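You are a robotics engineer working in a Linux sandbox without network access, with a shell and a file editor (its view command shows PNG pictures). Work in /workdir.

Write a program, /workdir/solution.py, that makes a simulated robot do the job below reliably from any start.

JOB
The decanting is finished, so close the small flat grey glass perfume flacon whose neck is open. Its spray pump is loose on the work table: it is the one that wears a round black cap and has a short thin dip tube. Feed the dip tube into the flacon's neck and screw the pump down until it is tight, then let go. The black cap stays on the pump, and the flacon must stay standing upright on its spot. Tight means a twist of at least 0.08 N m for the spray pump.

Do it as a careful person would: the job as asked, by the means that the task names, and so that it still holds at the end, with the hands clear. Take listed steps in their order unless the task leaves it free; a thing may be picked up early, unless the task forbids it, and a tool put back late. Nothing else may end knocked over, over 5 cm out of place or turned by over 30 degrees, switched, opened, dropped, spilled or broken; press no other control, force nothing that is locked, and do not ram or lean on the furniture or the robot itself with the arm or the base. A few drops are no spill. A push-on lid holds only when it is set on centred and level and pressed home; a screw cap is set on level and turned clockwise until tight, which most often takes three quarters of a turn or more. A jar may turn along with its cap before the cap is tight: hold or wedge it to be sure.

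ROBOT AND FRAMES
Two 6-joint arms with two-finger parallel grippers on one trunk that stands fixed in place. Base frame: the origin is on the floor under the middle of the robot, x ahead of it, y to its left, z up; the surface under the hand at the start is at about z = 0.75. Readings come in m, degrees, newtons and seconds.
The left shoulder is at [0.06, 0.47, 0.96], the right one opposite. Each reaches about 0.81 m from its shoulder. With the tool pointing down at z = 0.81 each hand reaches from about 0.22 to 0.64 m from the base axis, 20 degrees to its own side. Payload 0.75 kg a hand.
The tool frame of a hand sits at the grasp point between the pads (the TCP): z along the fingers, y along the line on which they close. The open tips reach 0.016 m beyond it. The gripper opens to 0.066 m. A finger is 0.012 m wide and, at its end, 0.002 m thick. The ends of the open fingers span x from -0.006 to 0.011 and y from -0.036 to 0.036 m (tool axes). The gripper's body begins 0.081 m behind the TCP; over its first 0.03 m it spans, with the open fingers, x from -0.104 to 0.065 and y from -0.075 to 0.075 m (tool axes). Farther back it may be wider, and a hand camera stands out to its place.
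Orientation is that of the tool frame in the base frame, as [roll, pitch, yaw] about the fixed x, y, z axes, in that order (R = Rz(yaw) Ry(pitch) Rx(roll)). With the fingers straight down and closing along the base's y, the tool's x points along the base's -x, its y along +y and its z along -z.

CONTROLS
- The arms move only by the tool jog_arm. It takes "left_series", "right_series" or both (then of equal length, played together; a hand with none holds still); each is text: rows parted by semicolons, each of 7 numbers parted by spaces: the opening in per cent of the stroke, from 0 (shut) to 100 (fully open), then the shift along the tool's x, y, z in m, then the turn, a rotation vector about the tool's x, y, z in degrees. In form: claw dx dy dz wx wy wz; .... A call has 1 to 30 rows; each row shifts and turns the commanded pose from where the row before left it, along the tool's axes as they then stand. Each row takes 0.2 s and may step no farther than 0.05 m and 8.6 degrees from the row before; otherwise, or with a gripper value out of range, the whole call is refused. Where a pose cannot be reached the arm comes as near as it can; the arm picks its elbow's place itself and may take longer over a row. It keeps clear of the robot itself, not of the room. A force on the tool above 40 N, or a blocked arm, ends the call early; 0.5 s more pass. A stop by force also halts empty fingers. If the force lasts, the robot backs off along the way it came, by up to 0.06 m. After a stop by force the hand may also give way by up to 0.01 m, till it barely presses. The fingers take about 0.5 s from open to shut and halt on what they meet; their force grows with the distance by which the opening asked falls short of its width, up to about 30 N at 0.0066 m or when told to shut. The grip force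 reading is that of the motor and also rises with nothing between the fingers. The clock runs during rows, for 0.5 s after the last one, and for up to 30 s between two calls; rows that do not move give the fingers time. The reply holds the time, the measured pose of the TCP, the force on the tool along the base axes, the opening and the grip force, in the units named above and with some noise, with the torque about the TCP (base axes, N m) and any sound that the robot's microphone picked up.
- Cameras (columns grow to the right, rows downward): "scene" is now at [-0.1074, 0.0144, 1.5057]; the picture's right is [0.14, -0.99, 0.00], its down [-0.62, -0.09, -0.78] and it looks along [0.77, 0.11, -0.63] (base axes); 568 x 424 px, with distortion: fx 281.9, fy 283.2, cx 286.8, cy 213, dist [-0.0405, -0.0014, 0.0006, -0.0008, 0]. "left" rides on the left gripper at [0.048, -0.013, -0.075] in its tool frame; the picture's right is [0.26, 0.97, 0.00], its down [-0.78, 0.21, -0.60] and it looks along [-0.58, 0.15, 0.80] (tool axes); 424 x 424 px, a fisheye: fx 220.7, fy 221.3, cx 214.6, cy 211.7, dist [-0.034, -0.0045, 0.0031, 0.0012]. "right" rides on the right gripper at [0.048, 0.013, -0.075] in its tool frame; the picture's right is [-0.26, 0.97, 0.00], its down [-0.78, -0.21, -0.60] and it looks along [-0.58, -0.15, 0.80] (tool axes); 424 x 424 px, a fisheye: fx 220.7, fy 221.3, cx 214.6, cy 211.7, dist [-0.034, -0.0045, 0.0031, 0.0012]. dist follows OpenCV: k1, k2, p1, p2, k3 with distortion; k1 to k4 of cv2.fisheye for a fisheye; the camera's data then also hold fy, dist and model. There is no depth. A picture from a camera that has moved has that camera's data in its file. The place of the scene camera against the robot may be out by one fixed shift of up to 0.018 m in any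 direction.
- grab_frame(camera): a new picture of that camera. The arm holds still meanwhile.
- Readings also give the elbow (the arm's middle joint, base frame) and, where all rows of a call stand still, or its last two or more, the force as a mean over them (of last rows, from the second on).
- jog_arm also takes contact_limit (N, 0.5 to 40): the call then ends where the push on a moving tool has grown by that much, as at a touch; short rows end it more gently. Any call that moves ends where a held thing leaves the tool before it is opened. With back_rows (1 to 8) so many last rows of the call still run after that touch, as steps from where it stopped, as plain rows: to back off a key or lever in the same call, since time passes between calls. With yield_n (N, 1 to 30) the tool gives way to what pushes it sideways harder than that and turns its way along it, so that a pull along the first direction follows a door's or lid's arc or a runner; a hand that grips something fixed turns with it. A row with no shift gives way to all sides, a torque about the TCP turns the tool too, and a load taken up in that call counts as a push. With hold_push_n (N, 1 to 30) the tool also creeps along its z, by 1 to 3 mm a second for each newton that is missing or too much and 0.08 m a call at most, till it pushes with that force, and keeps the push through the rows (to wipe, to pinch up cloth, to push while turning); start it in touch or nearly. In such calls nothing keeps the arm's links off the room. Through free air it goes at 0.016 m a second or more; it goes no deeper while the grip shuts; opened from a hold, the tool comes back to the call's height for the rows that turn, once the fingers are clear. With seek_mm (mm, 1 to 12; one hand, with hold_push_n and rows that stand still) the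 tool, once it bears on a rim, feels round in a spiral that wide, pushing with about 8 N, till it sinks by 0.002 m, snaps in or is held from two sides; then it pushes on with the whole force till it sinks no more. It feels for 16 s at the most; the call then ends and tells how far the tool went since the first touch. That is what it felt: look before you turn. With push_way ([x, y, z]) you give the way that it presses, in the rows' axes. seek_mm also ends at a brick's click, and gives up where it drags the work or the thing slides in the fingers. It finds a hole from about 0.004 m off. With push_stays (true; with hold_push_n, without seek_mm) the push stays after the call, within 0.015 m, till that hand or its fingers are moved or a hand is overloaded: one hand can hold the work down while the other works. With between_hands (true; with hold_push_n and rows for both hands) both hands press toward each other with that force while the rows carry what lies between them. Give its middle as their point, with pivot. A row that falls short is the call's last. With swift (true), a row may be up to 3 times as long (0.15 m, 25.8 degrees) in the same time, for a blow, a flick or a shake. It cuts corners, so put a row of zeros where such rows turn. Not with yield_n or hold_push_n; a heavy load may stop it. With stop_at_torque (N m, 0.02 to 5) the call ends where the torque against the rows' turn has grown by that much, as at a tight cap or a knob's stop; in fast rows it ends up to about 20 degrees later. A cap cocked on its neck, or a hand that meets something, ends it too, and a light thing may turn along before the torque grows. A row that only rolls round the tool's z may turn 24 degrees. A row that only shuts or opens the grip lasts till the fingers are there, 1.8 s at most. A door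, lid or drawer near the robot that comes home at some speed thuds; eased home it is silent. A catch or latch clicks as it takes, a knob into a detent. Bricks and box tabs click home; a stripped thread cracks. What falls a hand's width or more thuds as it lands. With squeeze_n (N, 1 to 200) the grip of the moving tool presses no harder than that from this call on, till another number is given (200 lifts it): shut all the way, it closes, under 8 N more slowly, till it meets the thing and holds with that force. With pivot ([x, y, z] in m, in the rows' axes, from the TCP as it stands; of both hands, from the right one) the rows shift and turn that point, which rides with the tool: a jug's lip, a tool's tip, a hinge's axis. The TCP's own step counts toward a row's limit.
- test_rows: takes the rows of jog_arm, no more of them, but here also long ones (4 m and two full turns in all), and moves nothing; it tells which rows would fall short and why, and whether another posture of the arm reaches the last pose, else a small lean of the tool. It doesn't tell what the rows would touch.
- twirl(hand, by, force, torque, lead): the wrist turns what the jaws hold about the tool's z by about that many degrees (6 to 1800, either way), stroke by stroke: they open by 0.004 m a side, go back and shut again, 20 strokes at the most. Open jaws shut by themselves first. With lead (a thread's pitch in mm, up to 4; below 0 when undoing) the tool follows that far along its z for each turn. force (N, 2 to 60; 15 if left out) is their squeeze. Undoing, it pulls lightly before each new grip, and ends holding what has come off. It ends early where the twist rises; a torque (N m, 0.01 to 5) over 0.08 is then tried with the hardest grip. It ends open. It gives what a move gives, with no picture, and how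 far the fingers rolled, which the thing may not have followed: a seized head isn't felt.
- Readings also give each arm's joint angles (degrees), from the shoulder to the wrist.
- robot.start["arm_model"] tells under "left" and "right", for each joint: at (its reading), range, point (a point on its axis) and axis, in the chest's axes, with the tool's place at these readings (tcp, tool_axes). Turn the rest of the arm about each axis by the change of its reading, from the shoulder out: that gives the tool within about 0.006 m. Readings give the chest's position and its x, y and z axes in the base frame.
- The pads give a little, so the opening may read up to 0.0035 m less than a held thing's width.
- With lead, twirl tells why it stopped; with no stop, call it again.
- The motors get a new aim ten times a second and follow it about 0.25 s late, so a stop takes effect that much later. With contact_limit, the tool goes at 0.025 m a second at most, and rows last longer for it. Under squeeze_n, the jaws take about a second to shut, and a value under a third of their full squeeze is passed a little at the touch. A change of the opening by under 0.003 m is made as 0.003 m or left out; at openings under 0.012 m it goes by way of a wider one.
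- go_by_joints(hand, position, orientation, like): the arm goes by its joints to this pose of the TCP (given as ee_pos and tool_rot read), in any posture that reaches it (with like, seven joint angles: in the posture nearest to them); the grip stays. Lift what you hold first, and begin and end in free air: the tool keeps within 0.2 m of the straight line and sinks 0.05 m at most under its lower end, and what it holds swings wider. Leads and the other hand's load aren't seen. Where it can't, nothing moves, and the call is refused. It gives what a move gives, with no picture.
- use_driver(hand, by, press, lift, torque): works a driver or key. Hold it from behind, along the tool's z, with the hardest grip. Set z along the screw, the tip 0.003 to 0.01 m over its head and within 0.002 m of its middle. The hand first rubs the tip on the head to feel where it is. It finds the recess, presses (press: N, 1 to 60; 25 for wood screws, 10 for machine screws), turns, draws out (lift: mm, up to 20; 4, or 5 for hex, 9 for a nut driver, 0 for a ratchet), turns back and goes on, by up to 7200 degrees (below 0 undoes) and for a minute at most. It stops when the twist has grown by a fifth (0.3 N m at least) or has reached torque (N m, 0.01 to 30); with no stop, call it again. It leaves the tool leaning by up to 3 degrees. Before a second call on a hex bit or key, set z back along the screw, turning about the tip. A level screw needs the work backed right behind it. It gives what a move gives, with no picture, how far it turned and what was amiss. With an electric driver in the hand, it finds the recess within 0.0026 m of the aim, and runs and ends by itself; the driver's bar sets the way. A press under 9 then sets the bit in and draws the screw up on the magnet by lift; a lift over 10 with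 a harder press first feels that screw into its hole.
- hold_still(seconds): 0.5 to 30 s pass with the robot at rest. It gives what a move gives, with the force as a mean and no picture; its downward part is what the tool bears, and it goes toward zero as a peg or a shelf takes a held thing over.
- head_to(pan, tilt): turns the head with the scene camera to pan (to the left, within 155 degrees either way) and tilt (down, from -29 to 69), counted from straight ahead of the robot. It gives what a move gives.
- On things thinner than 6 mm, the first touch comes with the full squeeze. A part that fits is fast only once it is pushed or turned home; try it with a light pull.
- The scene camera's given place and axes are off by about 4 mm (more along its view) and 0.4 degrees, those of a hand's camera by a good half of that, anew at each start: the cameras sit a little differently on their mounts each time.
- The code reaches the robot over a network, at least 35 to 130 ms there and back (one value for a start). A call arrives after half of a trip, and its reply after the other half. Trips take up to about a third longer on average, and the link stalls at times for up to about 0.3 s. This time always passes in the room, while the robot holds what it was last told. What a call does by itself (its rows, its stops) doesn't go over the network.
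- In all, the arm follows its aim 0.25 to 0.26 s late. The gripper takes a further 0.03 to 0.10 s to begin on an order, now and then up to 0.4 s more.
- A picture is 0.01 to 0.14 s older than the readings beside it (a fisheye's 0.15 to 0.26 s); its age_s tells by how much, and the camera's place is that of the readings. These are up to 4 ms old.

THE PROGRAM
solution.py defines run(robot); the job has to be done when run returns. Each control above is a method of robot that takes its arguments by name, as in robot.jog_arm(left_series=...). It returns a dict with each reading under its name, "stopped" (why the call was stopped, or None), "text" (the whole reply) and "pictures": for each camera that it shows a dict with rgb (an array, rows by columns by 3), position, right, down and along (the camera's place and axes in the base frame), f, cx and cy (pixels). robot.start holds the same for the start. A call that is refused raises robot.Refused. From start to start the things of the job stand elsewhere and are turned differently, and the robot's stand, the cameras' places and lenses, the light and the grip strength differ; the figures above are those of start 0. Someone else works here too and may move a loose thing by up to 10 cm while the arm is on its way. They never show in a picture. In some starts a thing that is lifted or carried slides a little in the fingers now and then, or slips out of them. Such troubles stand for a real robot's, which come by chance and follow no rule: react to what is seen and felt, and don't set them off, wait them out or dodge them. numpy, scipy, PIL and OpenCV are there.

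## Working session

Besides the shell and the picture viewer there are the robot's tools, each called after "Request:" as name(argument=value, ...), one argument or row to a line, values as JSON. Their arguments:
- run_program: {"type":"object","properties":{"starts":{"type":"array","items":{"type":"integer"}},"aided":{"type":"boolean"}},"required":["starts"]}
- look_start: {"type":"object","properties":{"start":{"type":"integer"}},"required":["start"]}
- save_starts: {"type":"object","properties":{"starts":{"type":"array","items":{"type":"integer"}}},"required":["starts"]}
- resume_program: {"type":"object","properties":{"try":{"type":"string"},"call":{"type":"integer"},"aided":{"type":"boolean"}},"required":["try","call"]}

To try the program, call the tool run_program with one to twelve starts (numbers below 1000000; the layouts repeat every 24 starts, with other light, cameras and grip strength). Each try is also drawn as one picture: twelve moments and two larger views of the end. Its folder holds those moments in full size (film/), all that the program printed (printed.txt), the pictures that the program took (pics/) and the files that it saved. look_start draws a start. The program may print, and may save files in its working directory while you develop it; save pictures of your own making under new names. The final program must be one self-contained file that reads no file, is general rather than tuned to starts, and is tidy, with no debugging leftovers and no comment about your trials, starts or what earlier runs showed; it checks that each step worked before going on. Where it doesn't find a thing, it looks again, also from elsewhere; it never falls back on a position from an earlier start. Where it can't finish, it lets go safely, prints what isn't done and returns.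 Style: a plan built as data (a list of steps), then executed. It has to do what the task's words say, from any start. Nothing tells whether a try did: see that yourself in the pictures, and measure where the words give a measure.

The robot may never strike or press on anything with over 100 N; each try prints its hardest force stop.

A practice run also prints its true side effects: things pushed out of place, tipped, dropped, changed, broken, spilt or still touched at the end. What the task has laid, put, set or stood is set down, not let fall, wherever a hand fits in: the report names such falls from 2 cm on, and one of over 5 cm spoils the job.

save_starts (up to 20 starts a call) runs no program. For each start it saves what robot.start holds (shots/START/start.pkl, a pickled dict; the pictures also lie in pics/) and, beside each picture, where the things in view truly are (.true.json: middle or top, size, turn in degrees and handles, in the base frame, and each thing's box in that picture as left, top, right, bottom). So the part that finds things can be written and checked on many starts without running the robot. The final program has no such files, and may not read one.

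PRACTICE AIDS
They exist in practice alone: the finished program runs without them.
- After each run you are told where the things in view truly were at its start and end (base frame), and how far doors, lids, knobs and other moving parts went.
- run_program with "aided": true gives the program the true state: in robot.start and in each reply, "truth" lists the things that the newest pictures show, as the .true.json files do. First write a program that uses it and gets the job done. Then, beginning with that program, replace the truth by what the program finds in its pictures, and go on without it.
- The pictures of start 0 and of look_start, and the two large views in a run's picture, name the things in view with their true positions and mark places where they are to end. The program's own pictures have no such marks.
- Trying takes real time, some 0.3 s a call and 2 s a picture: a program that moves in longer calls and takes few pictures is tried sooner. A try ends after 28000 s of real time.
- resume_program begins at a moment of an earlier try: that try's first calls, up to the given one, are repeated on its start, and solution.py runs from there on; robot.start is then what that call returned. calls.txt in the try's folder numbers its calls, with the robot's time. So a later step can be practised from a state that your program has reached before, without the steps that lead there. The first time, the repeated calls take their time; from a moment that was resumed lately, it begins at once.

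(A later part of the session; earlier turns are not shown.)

```bash
cd /workdir; wc -l src/*.py; cat src/e_job.py
```

```text
  103 src/a_geometry.py
  427 src/b_vision.py
  280 src/c_arm.py
  242 src/d_planning.py
  624 src/e_job.py
   61 src/h_plan.py
 1737 total


# ---------------------------------------------------------------- the job

WORK_CENTRE, WORK_HALF = np.array([0.42, 0.0, TABLE]), (0.23, 0.32)
COMB = list(product((0.34, 0.49), (0.0, 0.17, -0.17)))
MIDWAY = np.array([0.33, 0.0, TABLE])   # both arms reach here
AROUND = np.arange(0, 360, 10)
FEED_GRIP = (FEED_SLANT, 180)
STAND_OFF = 0.05                        # from this far back the feeding hand sees the whole flacon
SCREW_OPENING = 0.046
DRIFT = 0.007                           # a flacon dragged farther than this is slid back
THREAD = 400                            # degrees that take the pump past the end of its thread
PUSH, FIRM_PUSH = 9, 17                 # N; they keep the flacon from turning, yet do not prise the cap off the pump
PULL = -3                               # this takes the flacon's weight off the table
FACING = 12                             # degrees by which the flacon may end turned
SLOW, QUICK = 0.6, 3.0                  # the paces of the strokes
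LAST_TWIST, PROOF = 98, 10              # degrees of a quick twist, and how many of them the flacon must follow

# What has become of the pump.
LOST, AWKWARD, CARRIED, HANDY = "not found", "lying awkwardly", "being moved", "lying within reach"
HELD, SUNK, ON_NECK = "in the hand", "held on the neck", "loose on the neck"
THREADED, SLIPPING = "on the thread but not tight", "not turning with its cap"
ASKEW, TIGHT, DONE = "tight on a flacon that has turned", "tight but unchecked", "done"

Grip = namedtuple("Grip", "cost arm angles")


class Job:
    def __init__(self, robot):
        self.link = Link(robot)
        self.arms = [Arm(self.link, side) for side in ("left", "right")]
        self.views = [View(robot.start["pictures"]["scene"])]
        self.table = Table(self.views[0])
        self.surveys = 0
        self.state = LOST
        self.pump = None                # where it lies
        self.arm = None                 # the arm that works it
        self.blind = []                 # the tool's axes wherever a hovering hand could not make out the pump
        self.feeds = []                 # the azimuths from which feeding has been tried
        self.feeds_in_grip = 0          # and how often since the pump was last picked up
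        self.watched = None             # the flacon and the held pump as the other hand's camera sees them
        self.stroke = None
        self.push = PUSH
        self.turned = 0.0               # degrees by which the pump has been screwed down
        self.spun = 0.0                 # and by which the flacon has turned along

    def other(self, arm):
        return self.arms[arm is self.arms[0]]

    @property
    def mouth(self):
        return np.r_[self.table.flacon.place[:2], TABLE + FLACON_HEIGHT]

    @property
    def cap(self):
        """The cap on the neck, where the last picture put it."""
        place, axes, score = self.table.flacon
        return Sight(place + SEATED * axes[:, 2], axes, score)

    @property
    def yaw(self):
        return azimuth(self.table.flacon.axes[:, 0])

    # ---- moving about

    def travel(self, arm, place, axes):
        goal = arm.linkage.joints(place, axes)
        if arm.linkage.slack(goal) < -9:
            raise Setback(f"the {arm.side} arm cannot reach there")
        arm.follow(route(self.table, arm, self.other(arm), goal), pace=0.7 if arm.load else 1.0)

    def park(self, arm):
        toward = 25 * arm.linkage.sign
        place = arm.linkage.shoulder + 0.25 * heading(toward) + 0.07 * UP
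        if length(place - arm.place) > 0.03:
            self.travel(arm, place, leaning(toward, 0))

    def park_both(self):
        for arm in sorted(self.arms, key=lambda arm: -arm.place[2]):
            self.park(arm)

    def backdrop_cost(self, target, sights):
        """How poorly a thing would stand out from what lies behind it along these lines of sight."""
        behind = target + sights * ((target[2] - TABLE) / np.maximum(-sights[..., 2:], 0.01))
        return dazzle(sights) + np.minimum(shortfall(self.table.room(behind), 0.03, 0.025), 3)

    def look_at(self, target, distance, slope):
        """A picture of a target, taken by an empty hand from about this distance and elevation."""
        options = []
        for arm in self.arms:
            places, axes, sights = viewpoints(arm, target)
            costs = (self.table.cost(arm, places, axes, FULL_OPENING) + self.backdrop_cost(target, sights)
                     + ((length(sights) - distance) / 0.03) ** 2 + ((elevation(sights) - slope) / 12) ** 2
                     + shortfall(places[:, 2], TABLE + 0.11, 0.005)
                     + np.abs(arm.linkage.joints(places, axes) - arm.joints).max(1) / 100)
            best = np.argmin(costs)
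            options.append((np.inf if arm.load else costs[best], arm, places[best], axes[best]))
        _, arm, place, axes = options[cheapest([option[0] for option in options], "look at the table")[0]]
        self.park(self.other(arm))
        arm.open(FULL_OPENING)
        self.travel(arm, place, axes)
        return arm.view()

    # ---- finding the things

    def find_flacon(self):
        self.park_both()
        self.link.call("head_to", pan=(0, 10, -10)[self.surveys % 3], tilt=52)
        self.surveys += 1
        self.views = [View(self.link.picture("scene"))]
        self.table.chart(self.views[0])
        self.table.flacon = self.locate(search_any_flacon if self.feeds else search_flacon, FLACON_SURE, "the flacon")

    def inspect_neck(self):
        """Once feeding has been tried, the pump may stand on the neck or have fallen off it."""
        if not (self.feeds and self.capped(self.look_at(self.mouth, 0.16, 55), 0.03)):
            self.state = LOST
        elif self.state == LOST:
            self.state = ON_NECK

    def find_pump(self):
        if self.feeds and self.capped(self.views[-1], 0.01):
            self.state = ON_NECK
        else:
            self.pump = self.locate(search_pump, PUMP_SURE, "the pump")
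            self.judge_lie()

    def locate(self, search, sure, name):
        """Follow the head camera's leads, and then comb the table, until a hand's picture shows the thing."""
        def best_in(view):
            below = np.r_[view.eye[:2], TABLE]
            return ranked(sight for sight in search(view, below, 1.2 * (view.eye[2] - TABLE))
                          if elevation(sight.place - view.eye) > 38 and self.table.room(sight.place) > -0.015)[0]

        leads = [lead.place for lead in search(self.views[0], WORK_CENTRE, WORK_HALF)[:3]
                 if lead.score > 0.15 and self.table.room(lead.place) > -0.015]
        best = ranked(map(best_in, self.views[1:]))[0]
        for lead in leads + COMB:
            if best.score > sure:
                break
            self.views.append(self.look_at(np.r_[lead[:2], TABLE + 0.02], 0.2, 70))
            best = best_in(self.views[-1])
        if best.score <= sure:
            raise Setback(f"{name} is not to be seen on the table")
        return best

    def sight_pump(self, view):
        """Find the lying pump in a close picture, near where it was or farther off."""
        for half in (0.05, 0.14):
            self.pump = ranked([search_pump(view, self.pump.place, half)[0], self.pump._replace(score=PUMP_SURE)])[0]
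            if self.pump.score > PUMP_SURE:
                return self.follow_pump(view, 0.003)
        raise Setback("the pump is not where it was seen")

    def follow_pump(self, view, doubt, table=TABLE):
        self.pump = view.at_height(refine(pump_score, view, self.pump, doubt, 0, spin=3, depth=0.005), table + CAP_RADIUS)
        if self.pump.score < PUMP_SEEN:
            raise Setback("the pump is no longer under the hand")

    def sight_flacon(self, view):
        """The flacon in a close picture, near where it was."""
        sight = seek_open(view, Sight(self.mouth, about("z", self.yaw), 0))
        if sight.score < FLACON_SEEN:
            raise Setback("the flacon is not where it was seen")
        return sight

    def capped(self, view, reach, tilt=np.eye(3), lean=3):
        """Whether a close picture shows the cap standing on the flacon; if so, the flacon's place is renewed."""
        flacon = seek_closed(view, self.table.flacon, reach, tilt, lean)
        self.table.flacon = flacon or self.table.flacon
        return bool(flacon)

    # ---- picking up and laying down

    def lying(self):
        """The lying pump's place and the azimuth of its tube."""
        return self.pump.place, azimuth(self.pump.axes[:, 2])

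    def grip_cost(self, arm, cap, tube, slant, spin, roll=0.0):
        """How awkward grips are, and how poor the view of the pump is from over them."""
        places, axes = grip_pose(cap, tube, slant, spin, roll)
        sights = cap - places - HOVER * upward(axes) - axes @ arm.camera
        return (self.table.cost(arm, places, axes, PICK_OPENING, HOVER) + (roll / 12) ** 2
                + dazzle(sights) + shortfall(elevation(sights), 62, 6)
                + sum(shortfall(length(length(axes - tried)), 0.9, 0.25) for tried in self.blind))

    def feed_costs(self, arm, towards):
        """How awkward it is to feed the tube with the fingers pointing to these azimuths."""
        near = feed_pose(self.mouth, towards, SEATED)
        far = feed_pose(self.mouth - STAND_OFF * heading(towards), towards, TUBE_END + 0.025)
        return (np.maximum(self.table.cost(arm, *near, 0, 0.07, flacon=False), self.table.cost(arm, *far, 0, flacon=False))
                + self.backdrop_cost(self.mouth, heading(towards) - 0.6 * UP))

    def plan_feed_grip(self):
        """The ways to take the pump as it lies so that it can be stood upright over the neck."""
        return [Grip(self.grip_cost(arm, *self.lying(), *FEED_GRIP) + self.feed_costs(arm, AROUND).min(), arm, FEED_GRIP)
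                for arm in self.arms]

    def staging_spots(self):
        """Places and azimuths at which the pump would lie well for the feeding grip, with their costs."""
        x, y, tubes = choices(np.arange(0.27, 0.48, 0.03), np.arange(-0.24, 0.25, 0.03), range(0, 360, 15))
        spots = np.column_stack([x, y, np.full_like(x, TABLE + CAP_RADIUS)])
        costs = np.min([np.maximum(*(self.grip_cost(arm, spots, tubes + off, *FEED_GRIP) for off in (-10, 10)))
                        + self.feed_costs(arm, AROUND).min() for arm in self.arms], 0)
        costs = np.minimum(costs, 25 + 100 * length(spots - MIDWAY))
        for point in (spots, spots + TUBE_END * heading(tubes), spots - 0.1 * heading(tubes)):
            costs += shortfall(self.table.from_flacon(point), 0.07, 0.02)
        costs += shortfall(self.table.room(spots), 0.07, 0.02) + length(spots - self.pump.place) / 0.3
        few = np.argsort(costs)[:600]
        return spots[few], tubes[few], costs[few]

    def plan_carry(self):
        """The ways to take the pump as it lies and lay it on a good staging spot."""
        spots, tubes, costs = self.staging_spots()
        grips = choices(range(-50, 41, 5), (0, 180), range(-24, 25, 8))
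        plans = []
        for arm in self.arms:
            picks = self.grip_cost(arm, *self.lying(), *grips) + (grips[0] / 30) ** 2
            for k in np.argsort(picks)[:12]:
                onward = (costs + self.grip_cost(arm, spots, tubes, *grips[:2, k])).min()
                plans.append(Grip(picks[k] + onward, arm, tuple(grips[:, k])))
        return plans

    def hover_over_pump(self, planner):
        """Hover over the pump and plan anew by what the hand sees, until the plan holds; gives its arm and grip.

        The arms disagree a little on where things are, so the one that is there is favoured more and more."""
        plan = min(planner(), key=lambda plan: plan.cost)
        for favour in (3, 6, 12, 24, 48):
            cost, arm, grip = plan
            cheapest([cost], "take the pump")
            self.park(self.other(arm))
            arm.open(FULL_OPENING)
            cap, tube = self.lying()
            place, axes = grip_pose(cap, tube, *grip)
            self.travel(arm, place + (TABLE + 0.018 + HOVER - place[2]) * upward(axes), axes)
            view = arm.view()
            self.blind.append(axes)
            self.sight_pump(view)
            self.blind.pop()
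            flacon = search_flacon(view, self.pump.place, 0.12)[0]
            if flacon.score > FLACON_SURE:
                self.table.flacon = flacon
            plan = min(planner(), key=lambda plan: plan.cost - favour * (plan.arm is arm))
            near = length((self.pump.place - cap)[:2]) < 0.03 and abs(wrap(self.lying()[1] - tube)) < 20
            if near and self.grip_cost(arm, *self.lying(), *grip) < min(cost, plan.cost) + 3:
                return arm, grip
        raise Setback("the hand does not come to rest over the pump")

    def pick_up(self, planner, state):
        """Go down round the cap until the fingertips touch the table, grip it and lift it."""
        self.arm, grip = self.hover_over_pump(planner)
        arm = self.arm
        arm.open(PICK_OPENING)
        for height, within, doubt in ((0.06, 0.003, 0.004), (0.03, 0.002, 0.003), (0.014, 0.0015, 0.002)):
            place, axes = grip_pose(*self.lying(), *grip)
            arm.move(place + height * upward(axes), axes, within)
            self.follow_pump(arm.view(), doubt)
        arm.lower(0.028, pose=grip_pose(*self.lying(), *grip), way=upward(axes))
        arm.relax()
        self.follow_pump(arm.view(), 0.002, arm.place[2] + lowest_tip(arm.axes))
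        load = arm.in_tool(self.pump)
        arm.shut(30)
        if not arm.holds_cap():
            raise Setback("the fingers missed the cap")
        arm.load = Sight(load.place * [1, 0, 1], frame(load.axes[:, 2] * [1, 0, 1], np.array([0, 1.0, 0])), 0)
        self.state = state
        arm.move(arm.place + HOVER * upward(axes))
        if self.see_load(arm.view()).score < PUMP_SEEN:
            raise Setback("the pump is not to be seen in the fingers")

    def see_load(self, view, shown=TUBE_END):
        """The pump in the fingers, as it sat there before unless it has plainly shifted or pivoted."""
        arm, score = self.arm, partial(pump_score, shown=shown)
        if not arm.holds_cap():
            raise Setback("the pump has slipped out of the fingers")
        before = arm.in_base(arm.load)
        pump = track(score, view, before, 0.0005)
        if shown == TUBE_END:
            pivoted = seek(score, view, before, 0.009, np.outer(range(-60, 61, 6), arm.axes[:, 1]))
            pump = pivoted if pivoted.score > pump.score + 0.15 else pump
        if pump.score > TUBE_SEEN:
            arm.load = arm.in_tool(pump)
        return arm.in_base(arm.load)._replace(score=pump.score)

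    def lay_down(self):
        """Set the held pump down where it will lie well for the feeding grip."""
< truncated lines 297-334 >
...     + (length(sights) / 0.12) ** 2 + ((elevation(sights) - 38) / 9) ** 2)
        few = np.argsort(views)[:200]
        cover = balls(watcher, watcher.linkage.joints(places[few], axes[few]), FULL_OPENING)
        lines = mouth - sights[few, None] * np.linspace(0.3, 1, 8)[:, None], np.full(8, 0.012)
        costs = self.feed_costs(arm, AROUND)[:, None] + views[few]
        for row, toward in zip(costs, AROUND):
            row += ((1 - np.abs(np.sin(np.radians(azimuth(sights[few]) - toward)))) / 0.15) ** 2
            own = [balls(arm, arm.linkage.joints(*feed_pose(mouth - back * heading(toward), toward, height)), 0)
                   for back, height in ((0, SEATED), (0, 0.05), (0, 0.08), (STAND_OFF, 0.07))]
            gap = np.min([gap_between(cover, each) for each in own], 0)
            row += np.where(gap > 0.015, shortfall(gap, 0.04, 0.01), np.inf)
            row += shortfall(gap_between(lines, own[1]), 0.005, 0.005)
            row += sum(shortfall(abs(wrap(toward - tried)), 30, 10) for tried in self.feeds)
        i, k = cheapest(costs, "feed the tube and watch it")
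        self.feeds.append(AROUND[i])
        return AROUND[i], places[few[k]], axes[few[k]]

    def come_over_neck(self):
        """Hold the pump upright over the flacon, with the other hand's camera looking on."""
        arm, watcher = self.arm, self.other(self.arm)
        self.feeds_in_grip += 1
        toward, *watching = self.plan_feed()
        axes = feed_pose(self.mouth, toward, 0)[1]
        axes = righting(axes @ arm.load.axes[:, 2]) @ axes
        self.park(watcher)
        watcher.open(FULL_OPENING)
        over = (TUBE_END + 0.018) * UP - axes @ arm.load.place
        back = over + 0.007 * UP - STAND_OFF * heading(toward)
        self.travel(arm, self.mouth + back, axes)
        self.travel(watcher, *watching)
        watched, flacon = (self.sight_flacon(hand.view()) for hand in (watcher, arm))
        if length((flacon.place - self.mouth)[:2]) > 0.025:
            self.table.flacon = flacon
            arm.move(self.mouth + back, axes)
            flacon = self.sight_flacon(arm.view())
        arm.move(flacon.place + over, axes, 0.002)
        flacon = refine(body_score, view := arm.view(), flacon, 0.004, 1.5, spin=2, depth=0.002)
        self.table.flacon = refine(open_score, view, flacon, 0.0015, 1, spin=1, depth=0.002)
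        pump = self.see_load(view)
        self.watched = watched, arm.in_tool(pump._replace(place=pump.place + watched.place - self.table.flacon.place))

    def sight_mouth(self, shown):
        """The way from the cap to the mouth and the tube's direction, by the pictures of both hands.

        Each camera tells well how the neck lies to the side of the tube, and poorly how far behind it."""
        arm, view, score = self.arm, self.arm.view(), open_score if shown else body_score
        self.table.flacon = refine(score, view, self.table.flacon, 0.0015, 0.4, spin=0.5, depth=0.0005)
        sightings = [(view.eye, self.see_load(view, shown), self.table.flacon)]
        view, (flacon, load) = self.other(arm).view(), self.watched
        flacon, pump, whole = track(score, view, flacon, 0.0001), arm.in_base(load), shown == TUBE_END
        if whole:
            pump = seek(pump_score, view, pump, 0.015, offsets(13, 6) @ np.eye(3)[:2])
        pump = refine(partial(pump_score, shown=shown), view, pump, 0.002, 2 if whole else 0.5, depth=0.002 * whole)
        sightings.append((view.eye, pump, flacon))
        self.watched = flacon, arm.in_tool(pump)
        if whole and (min(flacon.score, self.table.flacon.score) < 0.75 * FLACON_SEEN or pump.score < 0.9 * TUBE_SEEN):
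            raise Setback("the neck or the tube is out of sight")
        axes = arm.in_base(arm.load).axes
        ways, ups = [], [(np.eye(3) / 5 ** 2, UP @ axes)]
        for eye, pump, flacon in sightings:
            basis = pump.axes.T @ frame(pump.place + shown * pump.axes[:, 2] - eye, pump.axes[:, 2])
            ways.append((basis / np.square([0.0003, 0.0015, 0.008]) @ basis.T, (flacon.place - pump.place) @ pump.axes))
            ups.append((np.outer(basis[:, 0], basis[:, 0]) / 1.5 ** 2, flacon.axes[:, 2] @ pump.axes))
        way, up = (np.linalg.solve(sum(w for w, _ in pairs), sum(w @ v for w, v in pairs)) for pairs in (ways, ups))
        axes = righting(-axes @ unit(up)) @ axes
        return axes @ way, axes[:, 2]

    def aim_tube(self):
        """Stand the pump upright with the tip of its tube just over the mouth."""
        arm = self.arm
        for attempt in range(7):
            way, tube = self.sight_mouth(TUBE_END)
            miss, lean = length((way - TUBE_END * tube)[:2]), np.degrees(length(tube[:2]))
            if miss < 0.003 and lean < 2 + attempt / 2 and -way[2] < TUBE_END + 0.012:
                return
            axes, tube = (righting(tube) @ arm.axes, -UP) if lean > 2 else (arm.axes, tube)
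            over = way + (0.007 + min(miss, 0.008) / 3) * UP - TUBE_END * tube
            arm.move(arm.in_base(arm.load).place + over - axes @ arm.load.place, axes, 0.001)
        raise Setback("the tube's tip does not settle over the mouth")

    def enter(self, end, shown, clearance, depth, tries):
        """Lower the part of the pump that ends at `end` this deep into the mouth; gives the tool's height at the rim.

        Each time that it lands on the rim, the odds of where the mouth truly is are revised."""
        arm, hole = self.arm, Hole(clearance)
        for attempt in range(tries):
            if attempt % 5 == 0:
                way, tube = self.sight_mouth(shown)
                rim, axes = arm.place + way - end * tube, arm.axes
                if length((rim - arm.place)[:2]) > 0.007:
                    raise Setback("the tube is not in line with the neck")
            if not arm.lower(arm.place[2] - rim[2] + depth, pose=(rim + hole.likeliest(), axes)):
                return rim[2]
            hole.missed(arm.place - rim)
            arm.move(np.r_[arm.place[:2], max(rim[2], arm.place[2]) + 0.006], axes)
        raise Setback("the pump does not go down into the neck")

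    def feed_tube(self):
        self.enter(TUBE_END, TUBE_END, 0.0025, 0.014, 6)

    def sink_housing(self):
        """Bring the pump down onto the thread; from then on the flacon would come along if it were lifted."""
        for _ in range(2):
            rim = self.enter(HOUSING_END, 0.033, 0.001, 0.007, 25)
            self.state = SUNK
            self.arm.lower(0.016)
            if -self.sight_mouth(0)[0][2] < HOUSING_END - 0.004:
                return self.seat_collar(rim - HOUSING_END + SEATED + 0.002)
            self.state = HELD
            self.arm.move(self.arm.place + 0.006 * UP)
        raise Setback("the neck does not take the pump")

    def seat_collar(self, seated):
        """While the tool stays over this height, the collar may stand on the rim: feel round until it drops over it."""
        arm, hole = self.arm, Hole(0.001)
        rim, axes = arm.place, arm.axes
        for _ in range(6):
            if arm.place[2] < max(seated, rim[2] - 0.003):
                return
            hole.missed(arm.place - rim)
            arm.move(np.r_[arm.place[:2], rim[2] + 0.004], axes)
            arm.lower(0.014, pose=(rim + hole.likeliest(), axes))

    def leave_pump(self):
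        arm = self.arm
        arm.relax()
        self.table.flacon = self.table.flacon._replace(place=self.mouth)
        self.state = ON_NECK
        arm.open(2 * CAP_RADIUS + 0.004)
        arm.open(0.044)
        arm.move(arm.place + 0.06 * UP - 0.02 * arm.axes[:, 2])

    # ---- screwing the pump down

    def plan_stroke(self):
        """The long, upright clockwise stroke round the cap that suits best."""
        plans = []
        for arm, lean, spin in product(self.arms, range(0, 41, 4), (0, 180)):
            firsts = leaning(np.arange(0, 360, 5), lean, spin)
            axes = arm.tilt @ firsts
            places = screw_place(self.mouth + SEATED * UP, axes)
            costs = self.table.cost(arm, places, axes, SCREW_OPENING, 0.01, flacon=False)
            joints = arm.linkage.joints(places, axes)
            costs[np.abs(joints - np.roll(joints, 1, 0)).max(1) > 20] = np.inf
            for span in (150, 120, 90, 70):
                along = np.array([np.roll(costs, k) for k in range(span // 5 + 1)])
                worst = 4 * along.max(0) + np.abs(np.roll(joints[:, 5], span // 10)) / 500
                plans.append((worst.min() + lean / 8 + (150 - span) / 40, Stroke(arm, firsts[np.argmin(worst)], span)))
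        return plans[cheapest([plan[0] for plan in plans], "turn the cap")[0]][1]

    def sight_cap(self, reach, lean=3):
        view = self.arm.view()
        if not self.capped(view, reach, self.arm.tilt, lean):
            raise Setback("the cap is not to be seen on the flacon")
        return view

    def approach_cap(self):
        """Bring the open fingers down round the cap, as they stand at the end of a stroke."""
        self.stroke = self.plan_stroke()
        arm = self.arm = self.stroke.arm
        self.park(self.other(arm))
        arm.open(FULL_OPENING)
        axes = self.stroke.axes(1.0)
        self.travel(arm, screw_place(self.mouth + SEATED * UP, axes) - 0.07 * axes[:, 2], axes)
        for reach, back in ((0.03, 0.03), (0.008, 0.005)):
            self.sight_cap(reach)
            arm.move(screw_place(self.cap.place, axes) - back * axes[:, 2], axes, 0.002)
        self.learn_stroke()

    def learn_stroke(self):
        """Go back along the stroke with open fingers and see, at three places, how the hand must stand."""
        arm, stroke = self.arm, self.stroke
        arm.open(FULL_OPENING)
        for share in (1.0, 0.5, 0.0):
            axes = stroke.axes(share)
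            arm.move(screw_place(stroke.caps.get(share, self.cap.place), axes) + 0.003 * UP, axes, 0.002, pace=1.0)
            stroke.learn(share, self.sight_cap(0.012).eye, self.cap)
        arm.open(SCREW_OPENING)

    def come_round(self):
        """Bring the open fingers to the beginning of the stroke and see where the cap is now."""
        place, axes = self.stroke.pose(0.0)
        self.arm.move(place + 0.002 * UP, axes, pace=1.0)
        self.sight_cap(0.012, lean=0.7)
        self.stroke.renew(self.cap.place)

    def grip_cap(self, share):
        """Take hold of the cap, and slide the flacon back by it if the strokes have dragged it from its spot."""
        arm, stroke = self.arm, self.stroke
        arm.move(*stroke.pose(share), within=0.001)
        arm.relax()
        arm.shut(30)
        if not arm.holds_cap():
            raise Setback("the fingers missed the cap")
        if length(stroke.drift) > DRIFT:
            start = arm.place
            arm.move(start - stroke.drift, pace=0.3)
            stroke.shift((arm.place - start) * LEVEL)

    def release_cap(self):
        self.arm.relax()
        self.arm.open(SCREW_OPENING)
        self.arm.move(self.arm.place + 0.006 * UP)

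    def twist(self, angle, push, pace=SLOW, way_back=None):
        """Grip the cap, bear down on it, turn it, let go and come back; gives the angle by which the flacon followed."""
        arm, yaw, span = self.arm, self.yaw, self.stroke.span
        angle = np.clip(angle, -span, span)
        share = max(-angle / span, 0)
        self.grip_cap(share)
        arm.bear_along([], push)
        arm.bear_along(self.stroke.path(share, angle), push, pace)
        if push < 0:
            arm.lower(0.008)
        self.release_cap()
        (way_back or self.come_round)()
        followed = wrap(yaw - self.yaw - angle / 2, 180) + angle / 2
        self.spun = wrap(self.spun + followed)
        if self.link.popped:
            self.state = SLIPPING
            raise Setback("the cap has come loose on the pump")
        return followed

    def start_thread(self):
        """The first stroke also sets the pump level, so the stroke is learned anew on the way back."""
        self.twist(self.stroke.span, self.push, way_back=self.learn_stroke)
        self.state, self.turned = THREADED, 0.0

    def run_down(self):
        """Turn the pump to the end of its thread, bearing down harder if the flacon turns along."""
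        for _ in range(12):
            if self.turned > THREAD:
                return
            angle = min(self.stroke.span, THREAD - self.turned + 30)
            followed = self.twist(angle, self.push)
            self.turned += angle - followed
            if followed > max(angle / 4, PROOF):
                self.push = min(self.push + 3, FIRM_PUSH)
        raise Setback("the pump does not run down its thread")

    def tighten(self):
        """The cap slips on the pump in a slow twist and passes a quick one on.

        That carries the pressed-down flacon round against the table's friction only once the pump is home."""
        for ease in (0, 3, 6, 9):
            if self.twist(LAST_TWIST, FIRM_PUSH - ease, QUICK) > PROOF:
                self.twist(LAST_TWIST, FIRM_PUSH, QUICK)
                self.state = ASKEW
                return
        self.state = SLIPPING
        raise Setback("the twist does not reach the flacon")

    def face_as_before(self):
        """Turn the flacon back with its weight taken off the table, so that no twist reaches the thread."""
        for _ in range(5):
            if abs(self.spun) > FACING or length(self.stroke.drift) > DRIFT:
                self.twist(-self.spun, PULL)
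        self.state = TIGHT

    def press_cap_home(self):
        """Press on the cap's top with shut fingers, which sets it level."""
        arm, (place, axes) = self.arm, self.stroke.pose(0.0)
        over = place + (CAP_HALF + 0.008) * UP + (axes @ PAD - axes @ FINGERTIP) * LEVEL
        arm.move(over, axes, 0.002)
        arm.shut(30)
        if not arm.lower(0.016):
            raise Setback("the cap is not under the fingers")
        arm.bear_along([], FIRM_PUSH)
        arm.relax()
        arm.move(over, axes)
        arm.open(SCREW_OPENING)
        self.come_round()
        if self.link.popped:
            raise Setback("the cap does not snap home")
        self.state = ON_NECK

    def check_closed(self):
        if not self.capped(self.look_at(self.mouth, 0.16, 55), 0.03):
            raise Setback("the cap is not to be seen on the flacon")
        self.park_both()
        self.state = DONE

    # ---- after a setback

    def back_off(self):
        """Let go of a pump that stands on the neck, and raise both hands."""
        if self.state == SUNK:
            self.leave_pump()
        for arm in self.arms:
            if arm.load and not arm.holds_cap():
                arm.load, self.state = None, LOST
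            if not arm.load and arm.opening < PICK_OPENING:
                arm.relax()
                arm.open(PICK_OPENING)
            arm.rise(TABLE + 0.135)
        if self.state in (AWKWARD, HANDY):
            self.state = LOST
        if self.state == HELD and self.feeds_in_grip >= 2:
            self.state = CARRIED
```

```bash
cd /workdir; cat src/h_plan.py; cat src/c_arm.py; cat build.sh
```

```text
# ---------------------------------------------------------------- the plan

Step = namedtuple("Step", "aim action when")

ON_TABLE, IN_HAND = {LOST, AWKWARD, HANDY}, {CARRIED, HELD}
UNFINISHED = {ON_NECK, THREADED, SLIPPING, ASKEW}
ON_FLACON = UNFINISHED | {TIGHT}

PLAN = [
    Step("raise the hands", Job.back_off, {SUNK} | ON_TABLE | IN_HAND | ON_FLACON),
    Step("look at the neck", Job.inspect_neck, {LOST} | ON_FLACON),
    Step("find the flacon", Job.find_flacon, {LOST} | IN_HAND),
    Step("find the pump", Job.find_pump, {LOST}),
    Step("take the pump to move it", Job.take_to_move, {AWKWARD}),
    Step("lay the pump within reach", Job.lay_down, {CARRIED}),
    Step("take the pump to feed it", Job.take_to_feed, {HANDY}),
    Step("hold the pump over the neck", Job.come_over_neck, {HELD}),
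    Step("aim the tube at the mouth", Job.aim_tube, {HELD}),
    Step("feed the tube into the neck", Job.feed_tube, {HELD}),
    Step("sink the pump onto the neck", Job.sink_housing, {HELD}),
    Step("leave the pump on the neck", Job.leave_pump, {SUNK}),
    Step("bring the fingers round the cap", Job.approach_cap, UNFINISHED),
    Step("press the cap home on the pump", Job.press_cap_home, {SLIPPING}),
    Step("start the pump on its thread", Job.start_thread, {ON_NECK}),
    Step("screw the pump down", Job.run_down, {THREADED}),
    Step("tighten the pump", Job.tighten, {THREADED}),
    Step("turn the flacon to face as it did", Job.face_as_before, {ASKEW}),
    Step("let go", Job.back_off, {TIGHT}),
    Step("look at the closed flacon", Job.check_closed, {TIGHT}),
]
RETREAT = [
    PLAN[0],
    Step("put the pump down", Job.lay_down, IN_HAND),
    Step("take the hands away", Job.park_both, ON_TABLE | ON_FLACON),
]
ROUNDS = 14


def execute(job, steps):
    """Do those of the steps that the state of the job calls for, up to the first setback."""
    try:
        for step in steps:
            if job.state in step.when:
                print(step.aim)
                step.action(job)
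    except Setback as setback:
        print("setback:", setback)


def run(robot):
    job = Job(robot)
    for _ in range(ROUNDS):
        execute(job, PLAN)
        if job.state == DONE:
            print("done: the pump is tight on the flacon")
            return
    for step in RETREAT:
        execute(job, [step])
    print(f"not done: the pump is {job.state}")


# ---------------------------------------------------------------- arms

FULL_OPENING = 0.066
REACH = 0.578                                           # farther out, joint friction reads as a large force
PLAY = np.array([0.16, 0.63, 0.4, 0.2, 0.2, 0.2])       # degrees by which friction holds each joint back
MOST_BIAS = np.array([0.3, 0.4, 0.7, 0.8, 0.8, 0.8])    # and by which its sag may differ from the usual
STIFFNESS = np.array([5.0, 5.4, 7.0, 1.0, 1.0, 1.0])    # N m per degree
SHOULDER = np.eye(6)[1]

Posture = namedtuple("Posture", "place axes elbow wrist")


class Linkage:
    """Kinematics of one arm, for many poses at once, with the wrist always bent the same way."""

    def __init__(self, start, side):
        model = start["arm_model"][side]
        shoulder, elbow, wrist = np.array(model["point"])[[1, 3, 5]]
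        self.sign = -1 if side == "left" else 1
        self.shoulder = np.array(start["chest position"]) + shoulder
        self.upper, self.fore = length(elbow - shoulder), length(wrist - elbow)
        self.hand = length(np.array(model["tcp"]) - wrist)
        ahead = (elbow - shoulder) @ heading(self.sign * model["at"][0])
        self.crank = np.degrees(np.arctan2(ahead, (elbow - shoulder)[2])) - model["at"][1]
        self.limits = np.delete(np.array(model["range"]), 2, 0) + [4, -4]
        self.limits[2, 0] = self.bend(REACH) + self.crank
        self.limits[4, 0] = 12

    def bend(self, distance):
        cosine = (distance ** 2 - self.upper ** 2 - self.fore ** 2) / (2 * self.upper * self.fore)
        return np.degrees(np.arccos(np.clip(cosine, -1, 1)))

    def posture(self, joints):
        q = np.moveaxis(np.asarray(joints), -1, 0)
        base = about("z", self.sign * q[0])
        elbow = self.shoulder + (base @ about("y", q[1] + self.crank))[..., 2] * self.upper
        fore = base @ about("y", q[1] + q[2])
        wrist = elbow + fore[..., 2] * self.fore
        axes = fore @ about("z", self.sign * q[3]) @ about("y", q[4]) @ about("z", self.sign * q[5])
        return Posture(wrist + axes[..., 2] * self.hand, axes, elbow, wrist)

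    def joints(self, place, axes):
        wrist = place - axes[..., 2] * self.hand - self.shoulder
        bend = self.bend(length(wrist))
        lifted = np.arctan2(self.fore * np.sin(np.radians(bend)), self.upper + self.fore * np.cos(np.radians(bend)))
        pitch = np.degrees(np.arctan2(length(wrist[..., :2]), wrist[..., 2]) - lifted)
        m = np.swapaxes(about("z", azimuth(wrist)) @ about("y", pitch + bend), -1, -2) @ axes
        return np.stack([self.sign * azimuth(wrist), pitch - self.crank, bend + self.crank,
                         self.sign * azimuth(m[..., 2]), np.degrees(np.arccos(np.clip(m[..., 2, 2], -1, 1))),
                         self.sign * np.degrees(np.arctan2(m[..., 2, 1], -m[..., 2, 0]))], -1)

    def slack(self, joints):
        """Degrees to the nearest limit; below zero where the posture is not to be used."""
        return np.minimum(joints - self.limits[:, 0], self.limits[:, 1] - joints).min(-1)

    def jacobian(self, joints):
        """Shift (m) and turn (degrees) of the tool for each degree of each joint."""
        now, moved = self.posture(joints), self.posture(joints + 0.01 * np.eye(6))
        return np.hstack([moved.place - now.place, turn_vector(moved.axes @ now.axes.T)]).T / 0.01

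    def band(self, joints):
        """The middle and the half width of the commands that leave these joints standing.

        The shoulder sags and sticks the more, the farther out it carries the wrist."""
        out = length((self.posture(joints).wrist - self.shoulder)[:2])
        return joints + SHOULDER * (0.72 - 2.8 * out), PLAY + SHOULDER * 1.1 * out

    def bearing(self, joints, force):
        """By how much the commands must lead for the tool to bear down with this force."""
        return -np.degrees(self.jacobian(joints)[2]) * force / STIFFNESS


class Link:
    """The robot and its latest readings."""

    def __init__(self, robot):
        self.robot, self.readings = robot, robot.start
        self.popped = False         # a push-on cap was heard to pop off and has not snapped home since

    def call(self, control, **arguments):
        try:
            reply = getattr(self.robot, control)(**arguments)
        except self.robot.Refused as refusal:
            raise Setback(f"{control} was refused: {refusal}") from refusal
        self.readings = {**self.readings, **reply}
        pop, snap = (str(reply.get("heard")).rfind(sound) for sound in ("pop", "snap"))
        self.popped = self.popped if pop == snap else pop > snap
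        return reply

    def picture(self, camera):
        return self.call("grab_frame", camera=camera)["pictures"][camera]


class Arm:
    """One arm, steered by its joints so that their play and sag can be allowed for."""

    def __init__(self, link, side):
        self.link, self.side = link, side
        self.linkage = Linkage(link.robot.start, side)
        self.camera = np.array([0.048, 0.013 * self.linkage.sign, -0.075])
        self.opening = min(float(self.read("gripper_width")), FULL_OPENING)
        self.load = None            # the held pump, in the tool's frame
        self.aim = self.joints      # the joints as commanded
        self.bias = np.zeros(6)     # how far the friction's band has been found to be off
        self.mounting = mounting_error(View(link.robot.start["pictures"][side], self.hand))
        self.tilt = np.eye(3)       # how the true vertical leans in this arm's readings, over the flacon

    def read(self, name):
        return np.array(self.link.readings[f"{self.side}_{name}"], float)

    @property
    def place(self):
        return self.read("ee_pos")

    @property
    def axes(self):
        return Rotation.from_euler("xyz", self.read("tool_rot"), degrees=True).as_matrix()

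    @property
    def hand(self):
        return self.place, self.axes, float(self.read("gripper_width"))

    @property
    def joints(self):
        """The joint readings, refined by the finer reading of the tool's place."""
        joints = np.delete(self.read("joint angles"), 2)
        miss = self.place - self.linkage.posture(joints).place
        system = np.vstack([self.linkage.jacobian(joints)[:3] * 1000, np.eye(6)])
        return joints + np.linalg.lstsq(system, np.r_[miss * 1000, np.zeros(6)], rcond=None)[0]

    @property
    def strain(self):
        """Where each command lies within the friction's band: at -1 or 1 the joint is about to move."""
        middle, play = self.linkage.band(self.joints)
        return (self.aim - middle - self.bias) / play

    def in_base(self, sight):
        return Sight(self.place + self.axes @ sight.place, self.axes @ sight.axes, sight.score)

    def in_tool(self, sight):
        return Sight((sight.place - self.place) @ self.axes, self.axes.T @ sight.axes, sight.score)

    def view(self):
        picture = self.link.picture(self.side)
        return View(picture, self.hand, self.axes @ self.mounting)

    def rows(self, aims, pace):
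        """Rows that lead the command through these joint values, at a share of the greatest pace."""
        joints = [self.aim]
        for aim in aims:
            fine = self.linkage.posture(np.linspace(joints[-1], aim, 9))
            shift = length(np.diff(fine.place, axis=0)).max() * 8
            twist = length(turn_vector(fine.axes[1:] @ fine.axes[:-1].transpose(0, 2, 1))).max() * 8
            count = max(shift / 0.045, twist / 8.2, np.abs(aim - joints[-1]).max() / 10) / pace
            joints.extend(np.linspace(joints[-1], aim, max(1, int(np.ceil(count))) + 1)[1:])
        places, axes, _, _ = self.linkage.posture(np.array(joints))
        return [[*((places[i + 1] - places[i]) @ axes[i]), *turn_vector(axes[i].T @ axes[i + 1])]
                for i in range(len(joints) - 1)]

    def command(self, aims, pace=1.0, rest=1, **options):
        """Send the command through these joint values; returns why it was stopped, or None."""
        claw = 100 * self.opening / FULL_OPENING
        rows = [" ".join(f"{v:.6f}" for v in (claw, *row)) for row in self.rows(aims, pace) + [[0] * 6] * rest]
        stopped = None
        while rows and not stopped:
            series = {f"{self.side}_series": ";".join(rows[:30])}
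            stopped, rows = self.link.call("jog_arm", **series, **options)["stopped"], rows[30:]
        if len(aims):
            self.aim = np.array(aims[-1])
        if stopped or np.abs(self.aim - self.joints).max() > 12:
            self.aim = self.joints
        return stopped

    def lead(self, joints, strain, force=0.0):
        """The command that strains these joints so against their friction and bears down with a force."""
        middle, play = self.linkage.band(joints)
        return middle + self.bias + strain * play + self.linkage.bearing(joints, force)

    def follow(self, path, pace=1.0):
        """Draw the joints along a path, taking up their play wherever they reverse."""
        last, strain, aims = self.joints, self.strain, []
        for joints in path:
            way, far = np.sign(joints - last), np.abs(joints - last)
            needed = np.where(far > 1, way, np.where(far > 0.03, way * np.maximum(way * strain, 0.85), strain))
            if np.abs(needed - strain).max() > 1 and far.max() > 0.6:
                aims.append(self.lead(last, needed))
            aims.append(self.lead(joints, needed))
            last, strain = joints, needed
        stopped = self.command(aims, pace)
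        if stopped:
            raise Setback(f"the {self.side} arm was stopped: {stopped}")
        if length(self.linkage.posture(last).place - self.place) > 0.012:
            raise Setback(f"something holds the {self.side} arm back")
        self.bias = np.clip(self.bias + 0.35 * (far > 1) * np.clip(last - self.joints, -1, 1), -MOST_BIAS, MOST_BIAS)

    def bear_along(self, path, force, pace=1.0):
        """Follow a path while bearing down with about this force."""
        path = np.array([self.joints, *path])
        speed = np.gradient(path, axis=0) if len(path) > 1 else np.zeros((1, 6))
        loaded, moving = np.sign(self.linkage.bearing(path[0], force)), np.clip(np.abs(speed) / 0.15 - 0.5, 0, 1)
        strains = moving * np.sign(speed) + (1 - moving) * loaded
        stopped = self.command([self.lead(*pair, force) for pair in zip(path, strains)], pace, swift=pace > 1)
        if stopped:
            raise Setback(f"the {self.side} arm was stopped: {stopped}")

    def relax(self):
        """Take the push off the tool without moving it."""
        self.command([self.lead(self.joints, np.clip(self.strain, -0.6, 0.6) * (1 - SHOULDER))])

    def line(self, place, axes):
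        """The joints along a straight line from where the tool is."""
        twist = turn_vector(axes @ self.axes.T)
        count = int(np.ceil(max(1, length(place - self.place) / 0.025, length(twist) / 8)))
        share = np.arange(1, count + 1)[:, None] / count
        return self.linkage.joints(self.place + share * (place - self.place), turn(share * twist) @ self.axes)

    def reaches(self, path):
        jumps = np.abs(np.diff([self.joints, *path], axis=0)).max()
        return self.linkage.slack(path).min() >= min(-9, self.linkage.slack(self.joints) - 1) and jumps < 60

    def rise(self, height):
        """Bring the tool up to this height: straight where the arm can, else by the shoulder alone."""
        for level in np.arange(height, self.place[2], -0.03)[::-1]:
            path = self.line(np.r_[self.place[:2], level], self.axes)
            lift = (level - self.place[2]) / self.linkage.jacobian(self.joints)[2, 1]
            self.follow(path if self.reaches(path) else [self.joints + lift * SHOULDER], 0.6)

    def move(self, place, axes=None, within=None, pace=0.6):
        """Move in a straight line, and then trim the pose until it is right to `within` metres."""
        axes = self.axes if axes is None else axes
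        path = self.line(place, axes)
        if not self.reaches(path):
            raise Setback(f"the {self.side} arm cannot reach there")
        self.follow(path, pace)
        for _ in range(4 if within else 0):
            if length(place - self.place) < within and length(turn_vector(axes @ self.axes.T)) < 1.2:
                break
            self.trim(place, axes)

    def trim(self, place, axes):
        """A small step toward a pose that avoids reversing the stickiest joints."""
        joints, strain = self.joints, self.strain
        weights = np.repeat([1 / 0.0003, 1 / 0.5], 3)
        system = np.vstack([self.linkage.jacobian(joints) * weights[:, None], 0.7 * np.eye(6)])
        wanted = np.r_[np.r_[place - self.place, turn_vector(axes @ self.axes.T)] * weights, np.zeros(6)]
        options = []
        for used in ([0, 1, 2, 3, 4, 5], [0, 2, 3, 4, 5], [0, 3, 4, 5]):
            change = np.zeros(6)
            change[used] = np.linalg.lstsq(system[:, used], wanted, rcond=None)[0]
            reversing = (change * strain < -0.02) @ [0, 4, 1, 0, 0, 0]
            options.append((((system @ change - wanted) ** 2).sum() + reversing, change))
        self.follow([joints + min(options, key=lambda option: option[0])[1]])

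    def lower(self, most, step=0.002, pose=None, way=UP):
        """Go down in short steps, along a line through a pose, until something bears the tool; returns whether it does."""
        start, stalls = self.place, 0
        through, axes = pose or (start, self.axes)
        for _ in range(int(most / step) + 12):
            height = self.place[2]
            if stalls == 2 or start[2] - height > most - step / 2:
                break
            (self.trim if self.strain[1] > 0.7 else self.move)(through + (height - step - through[2]) * way, axes)
            stalls = stalls + 1 if height - self.place[2] < 0.4 * step and self.strain[1] > 1.25 else 0
        return start[2] - self.place[2] < most - step / 2

    def open(self, opening):
        if abs(opening - self.opening) > 0.001:
            self.opening, self.load = opening, None
            self.command([], rest=2)

    def shut(self, force):
        self.opening = 0.0
        if self.command([], squeeze_n=force):
            self.command([], squeeze_n=force)

    def holds_cap(self):
        """The pads give a little on the cap; the flacon's body would keep them a millimetre wider than this."""
        return self.opening == 0 and 0.017 < self.read("gripper_width") < 0.0215
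#!/bin/bash
cd /workdir; cat src/*.py > solution.py
for f in "$@"; do cat dev/$f.py >> solution.py; done
python -c "import ast;ast.parse(open('solution.py').read())" && wc -l solution.py
```

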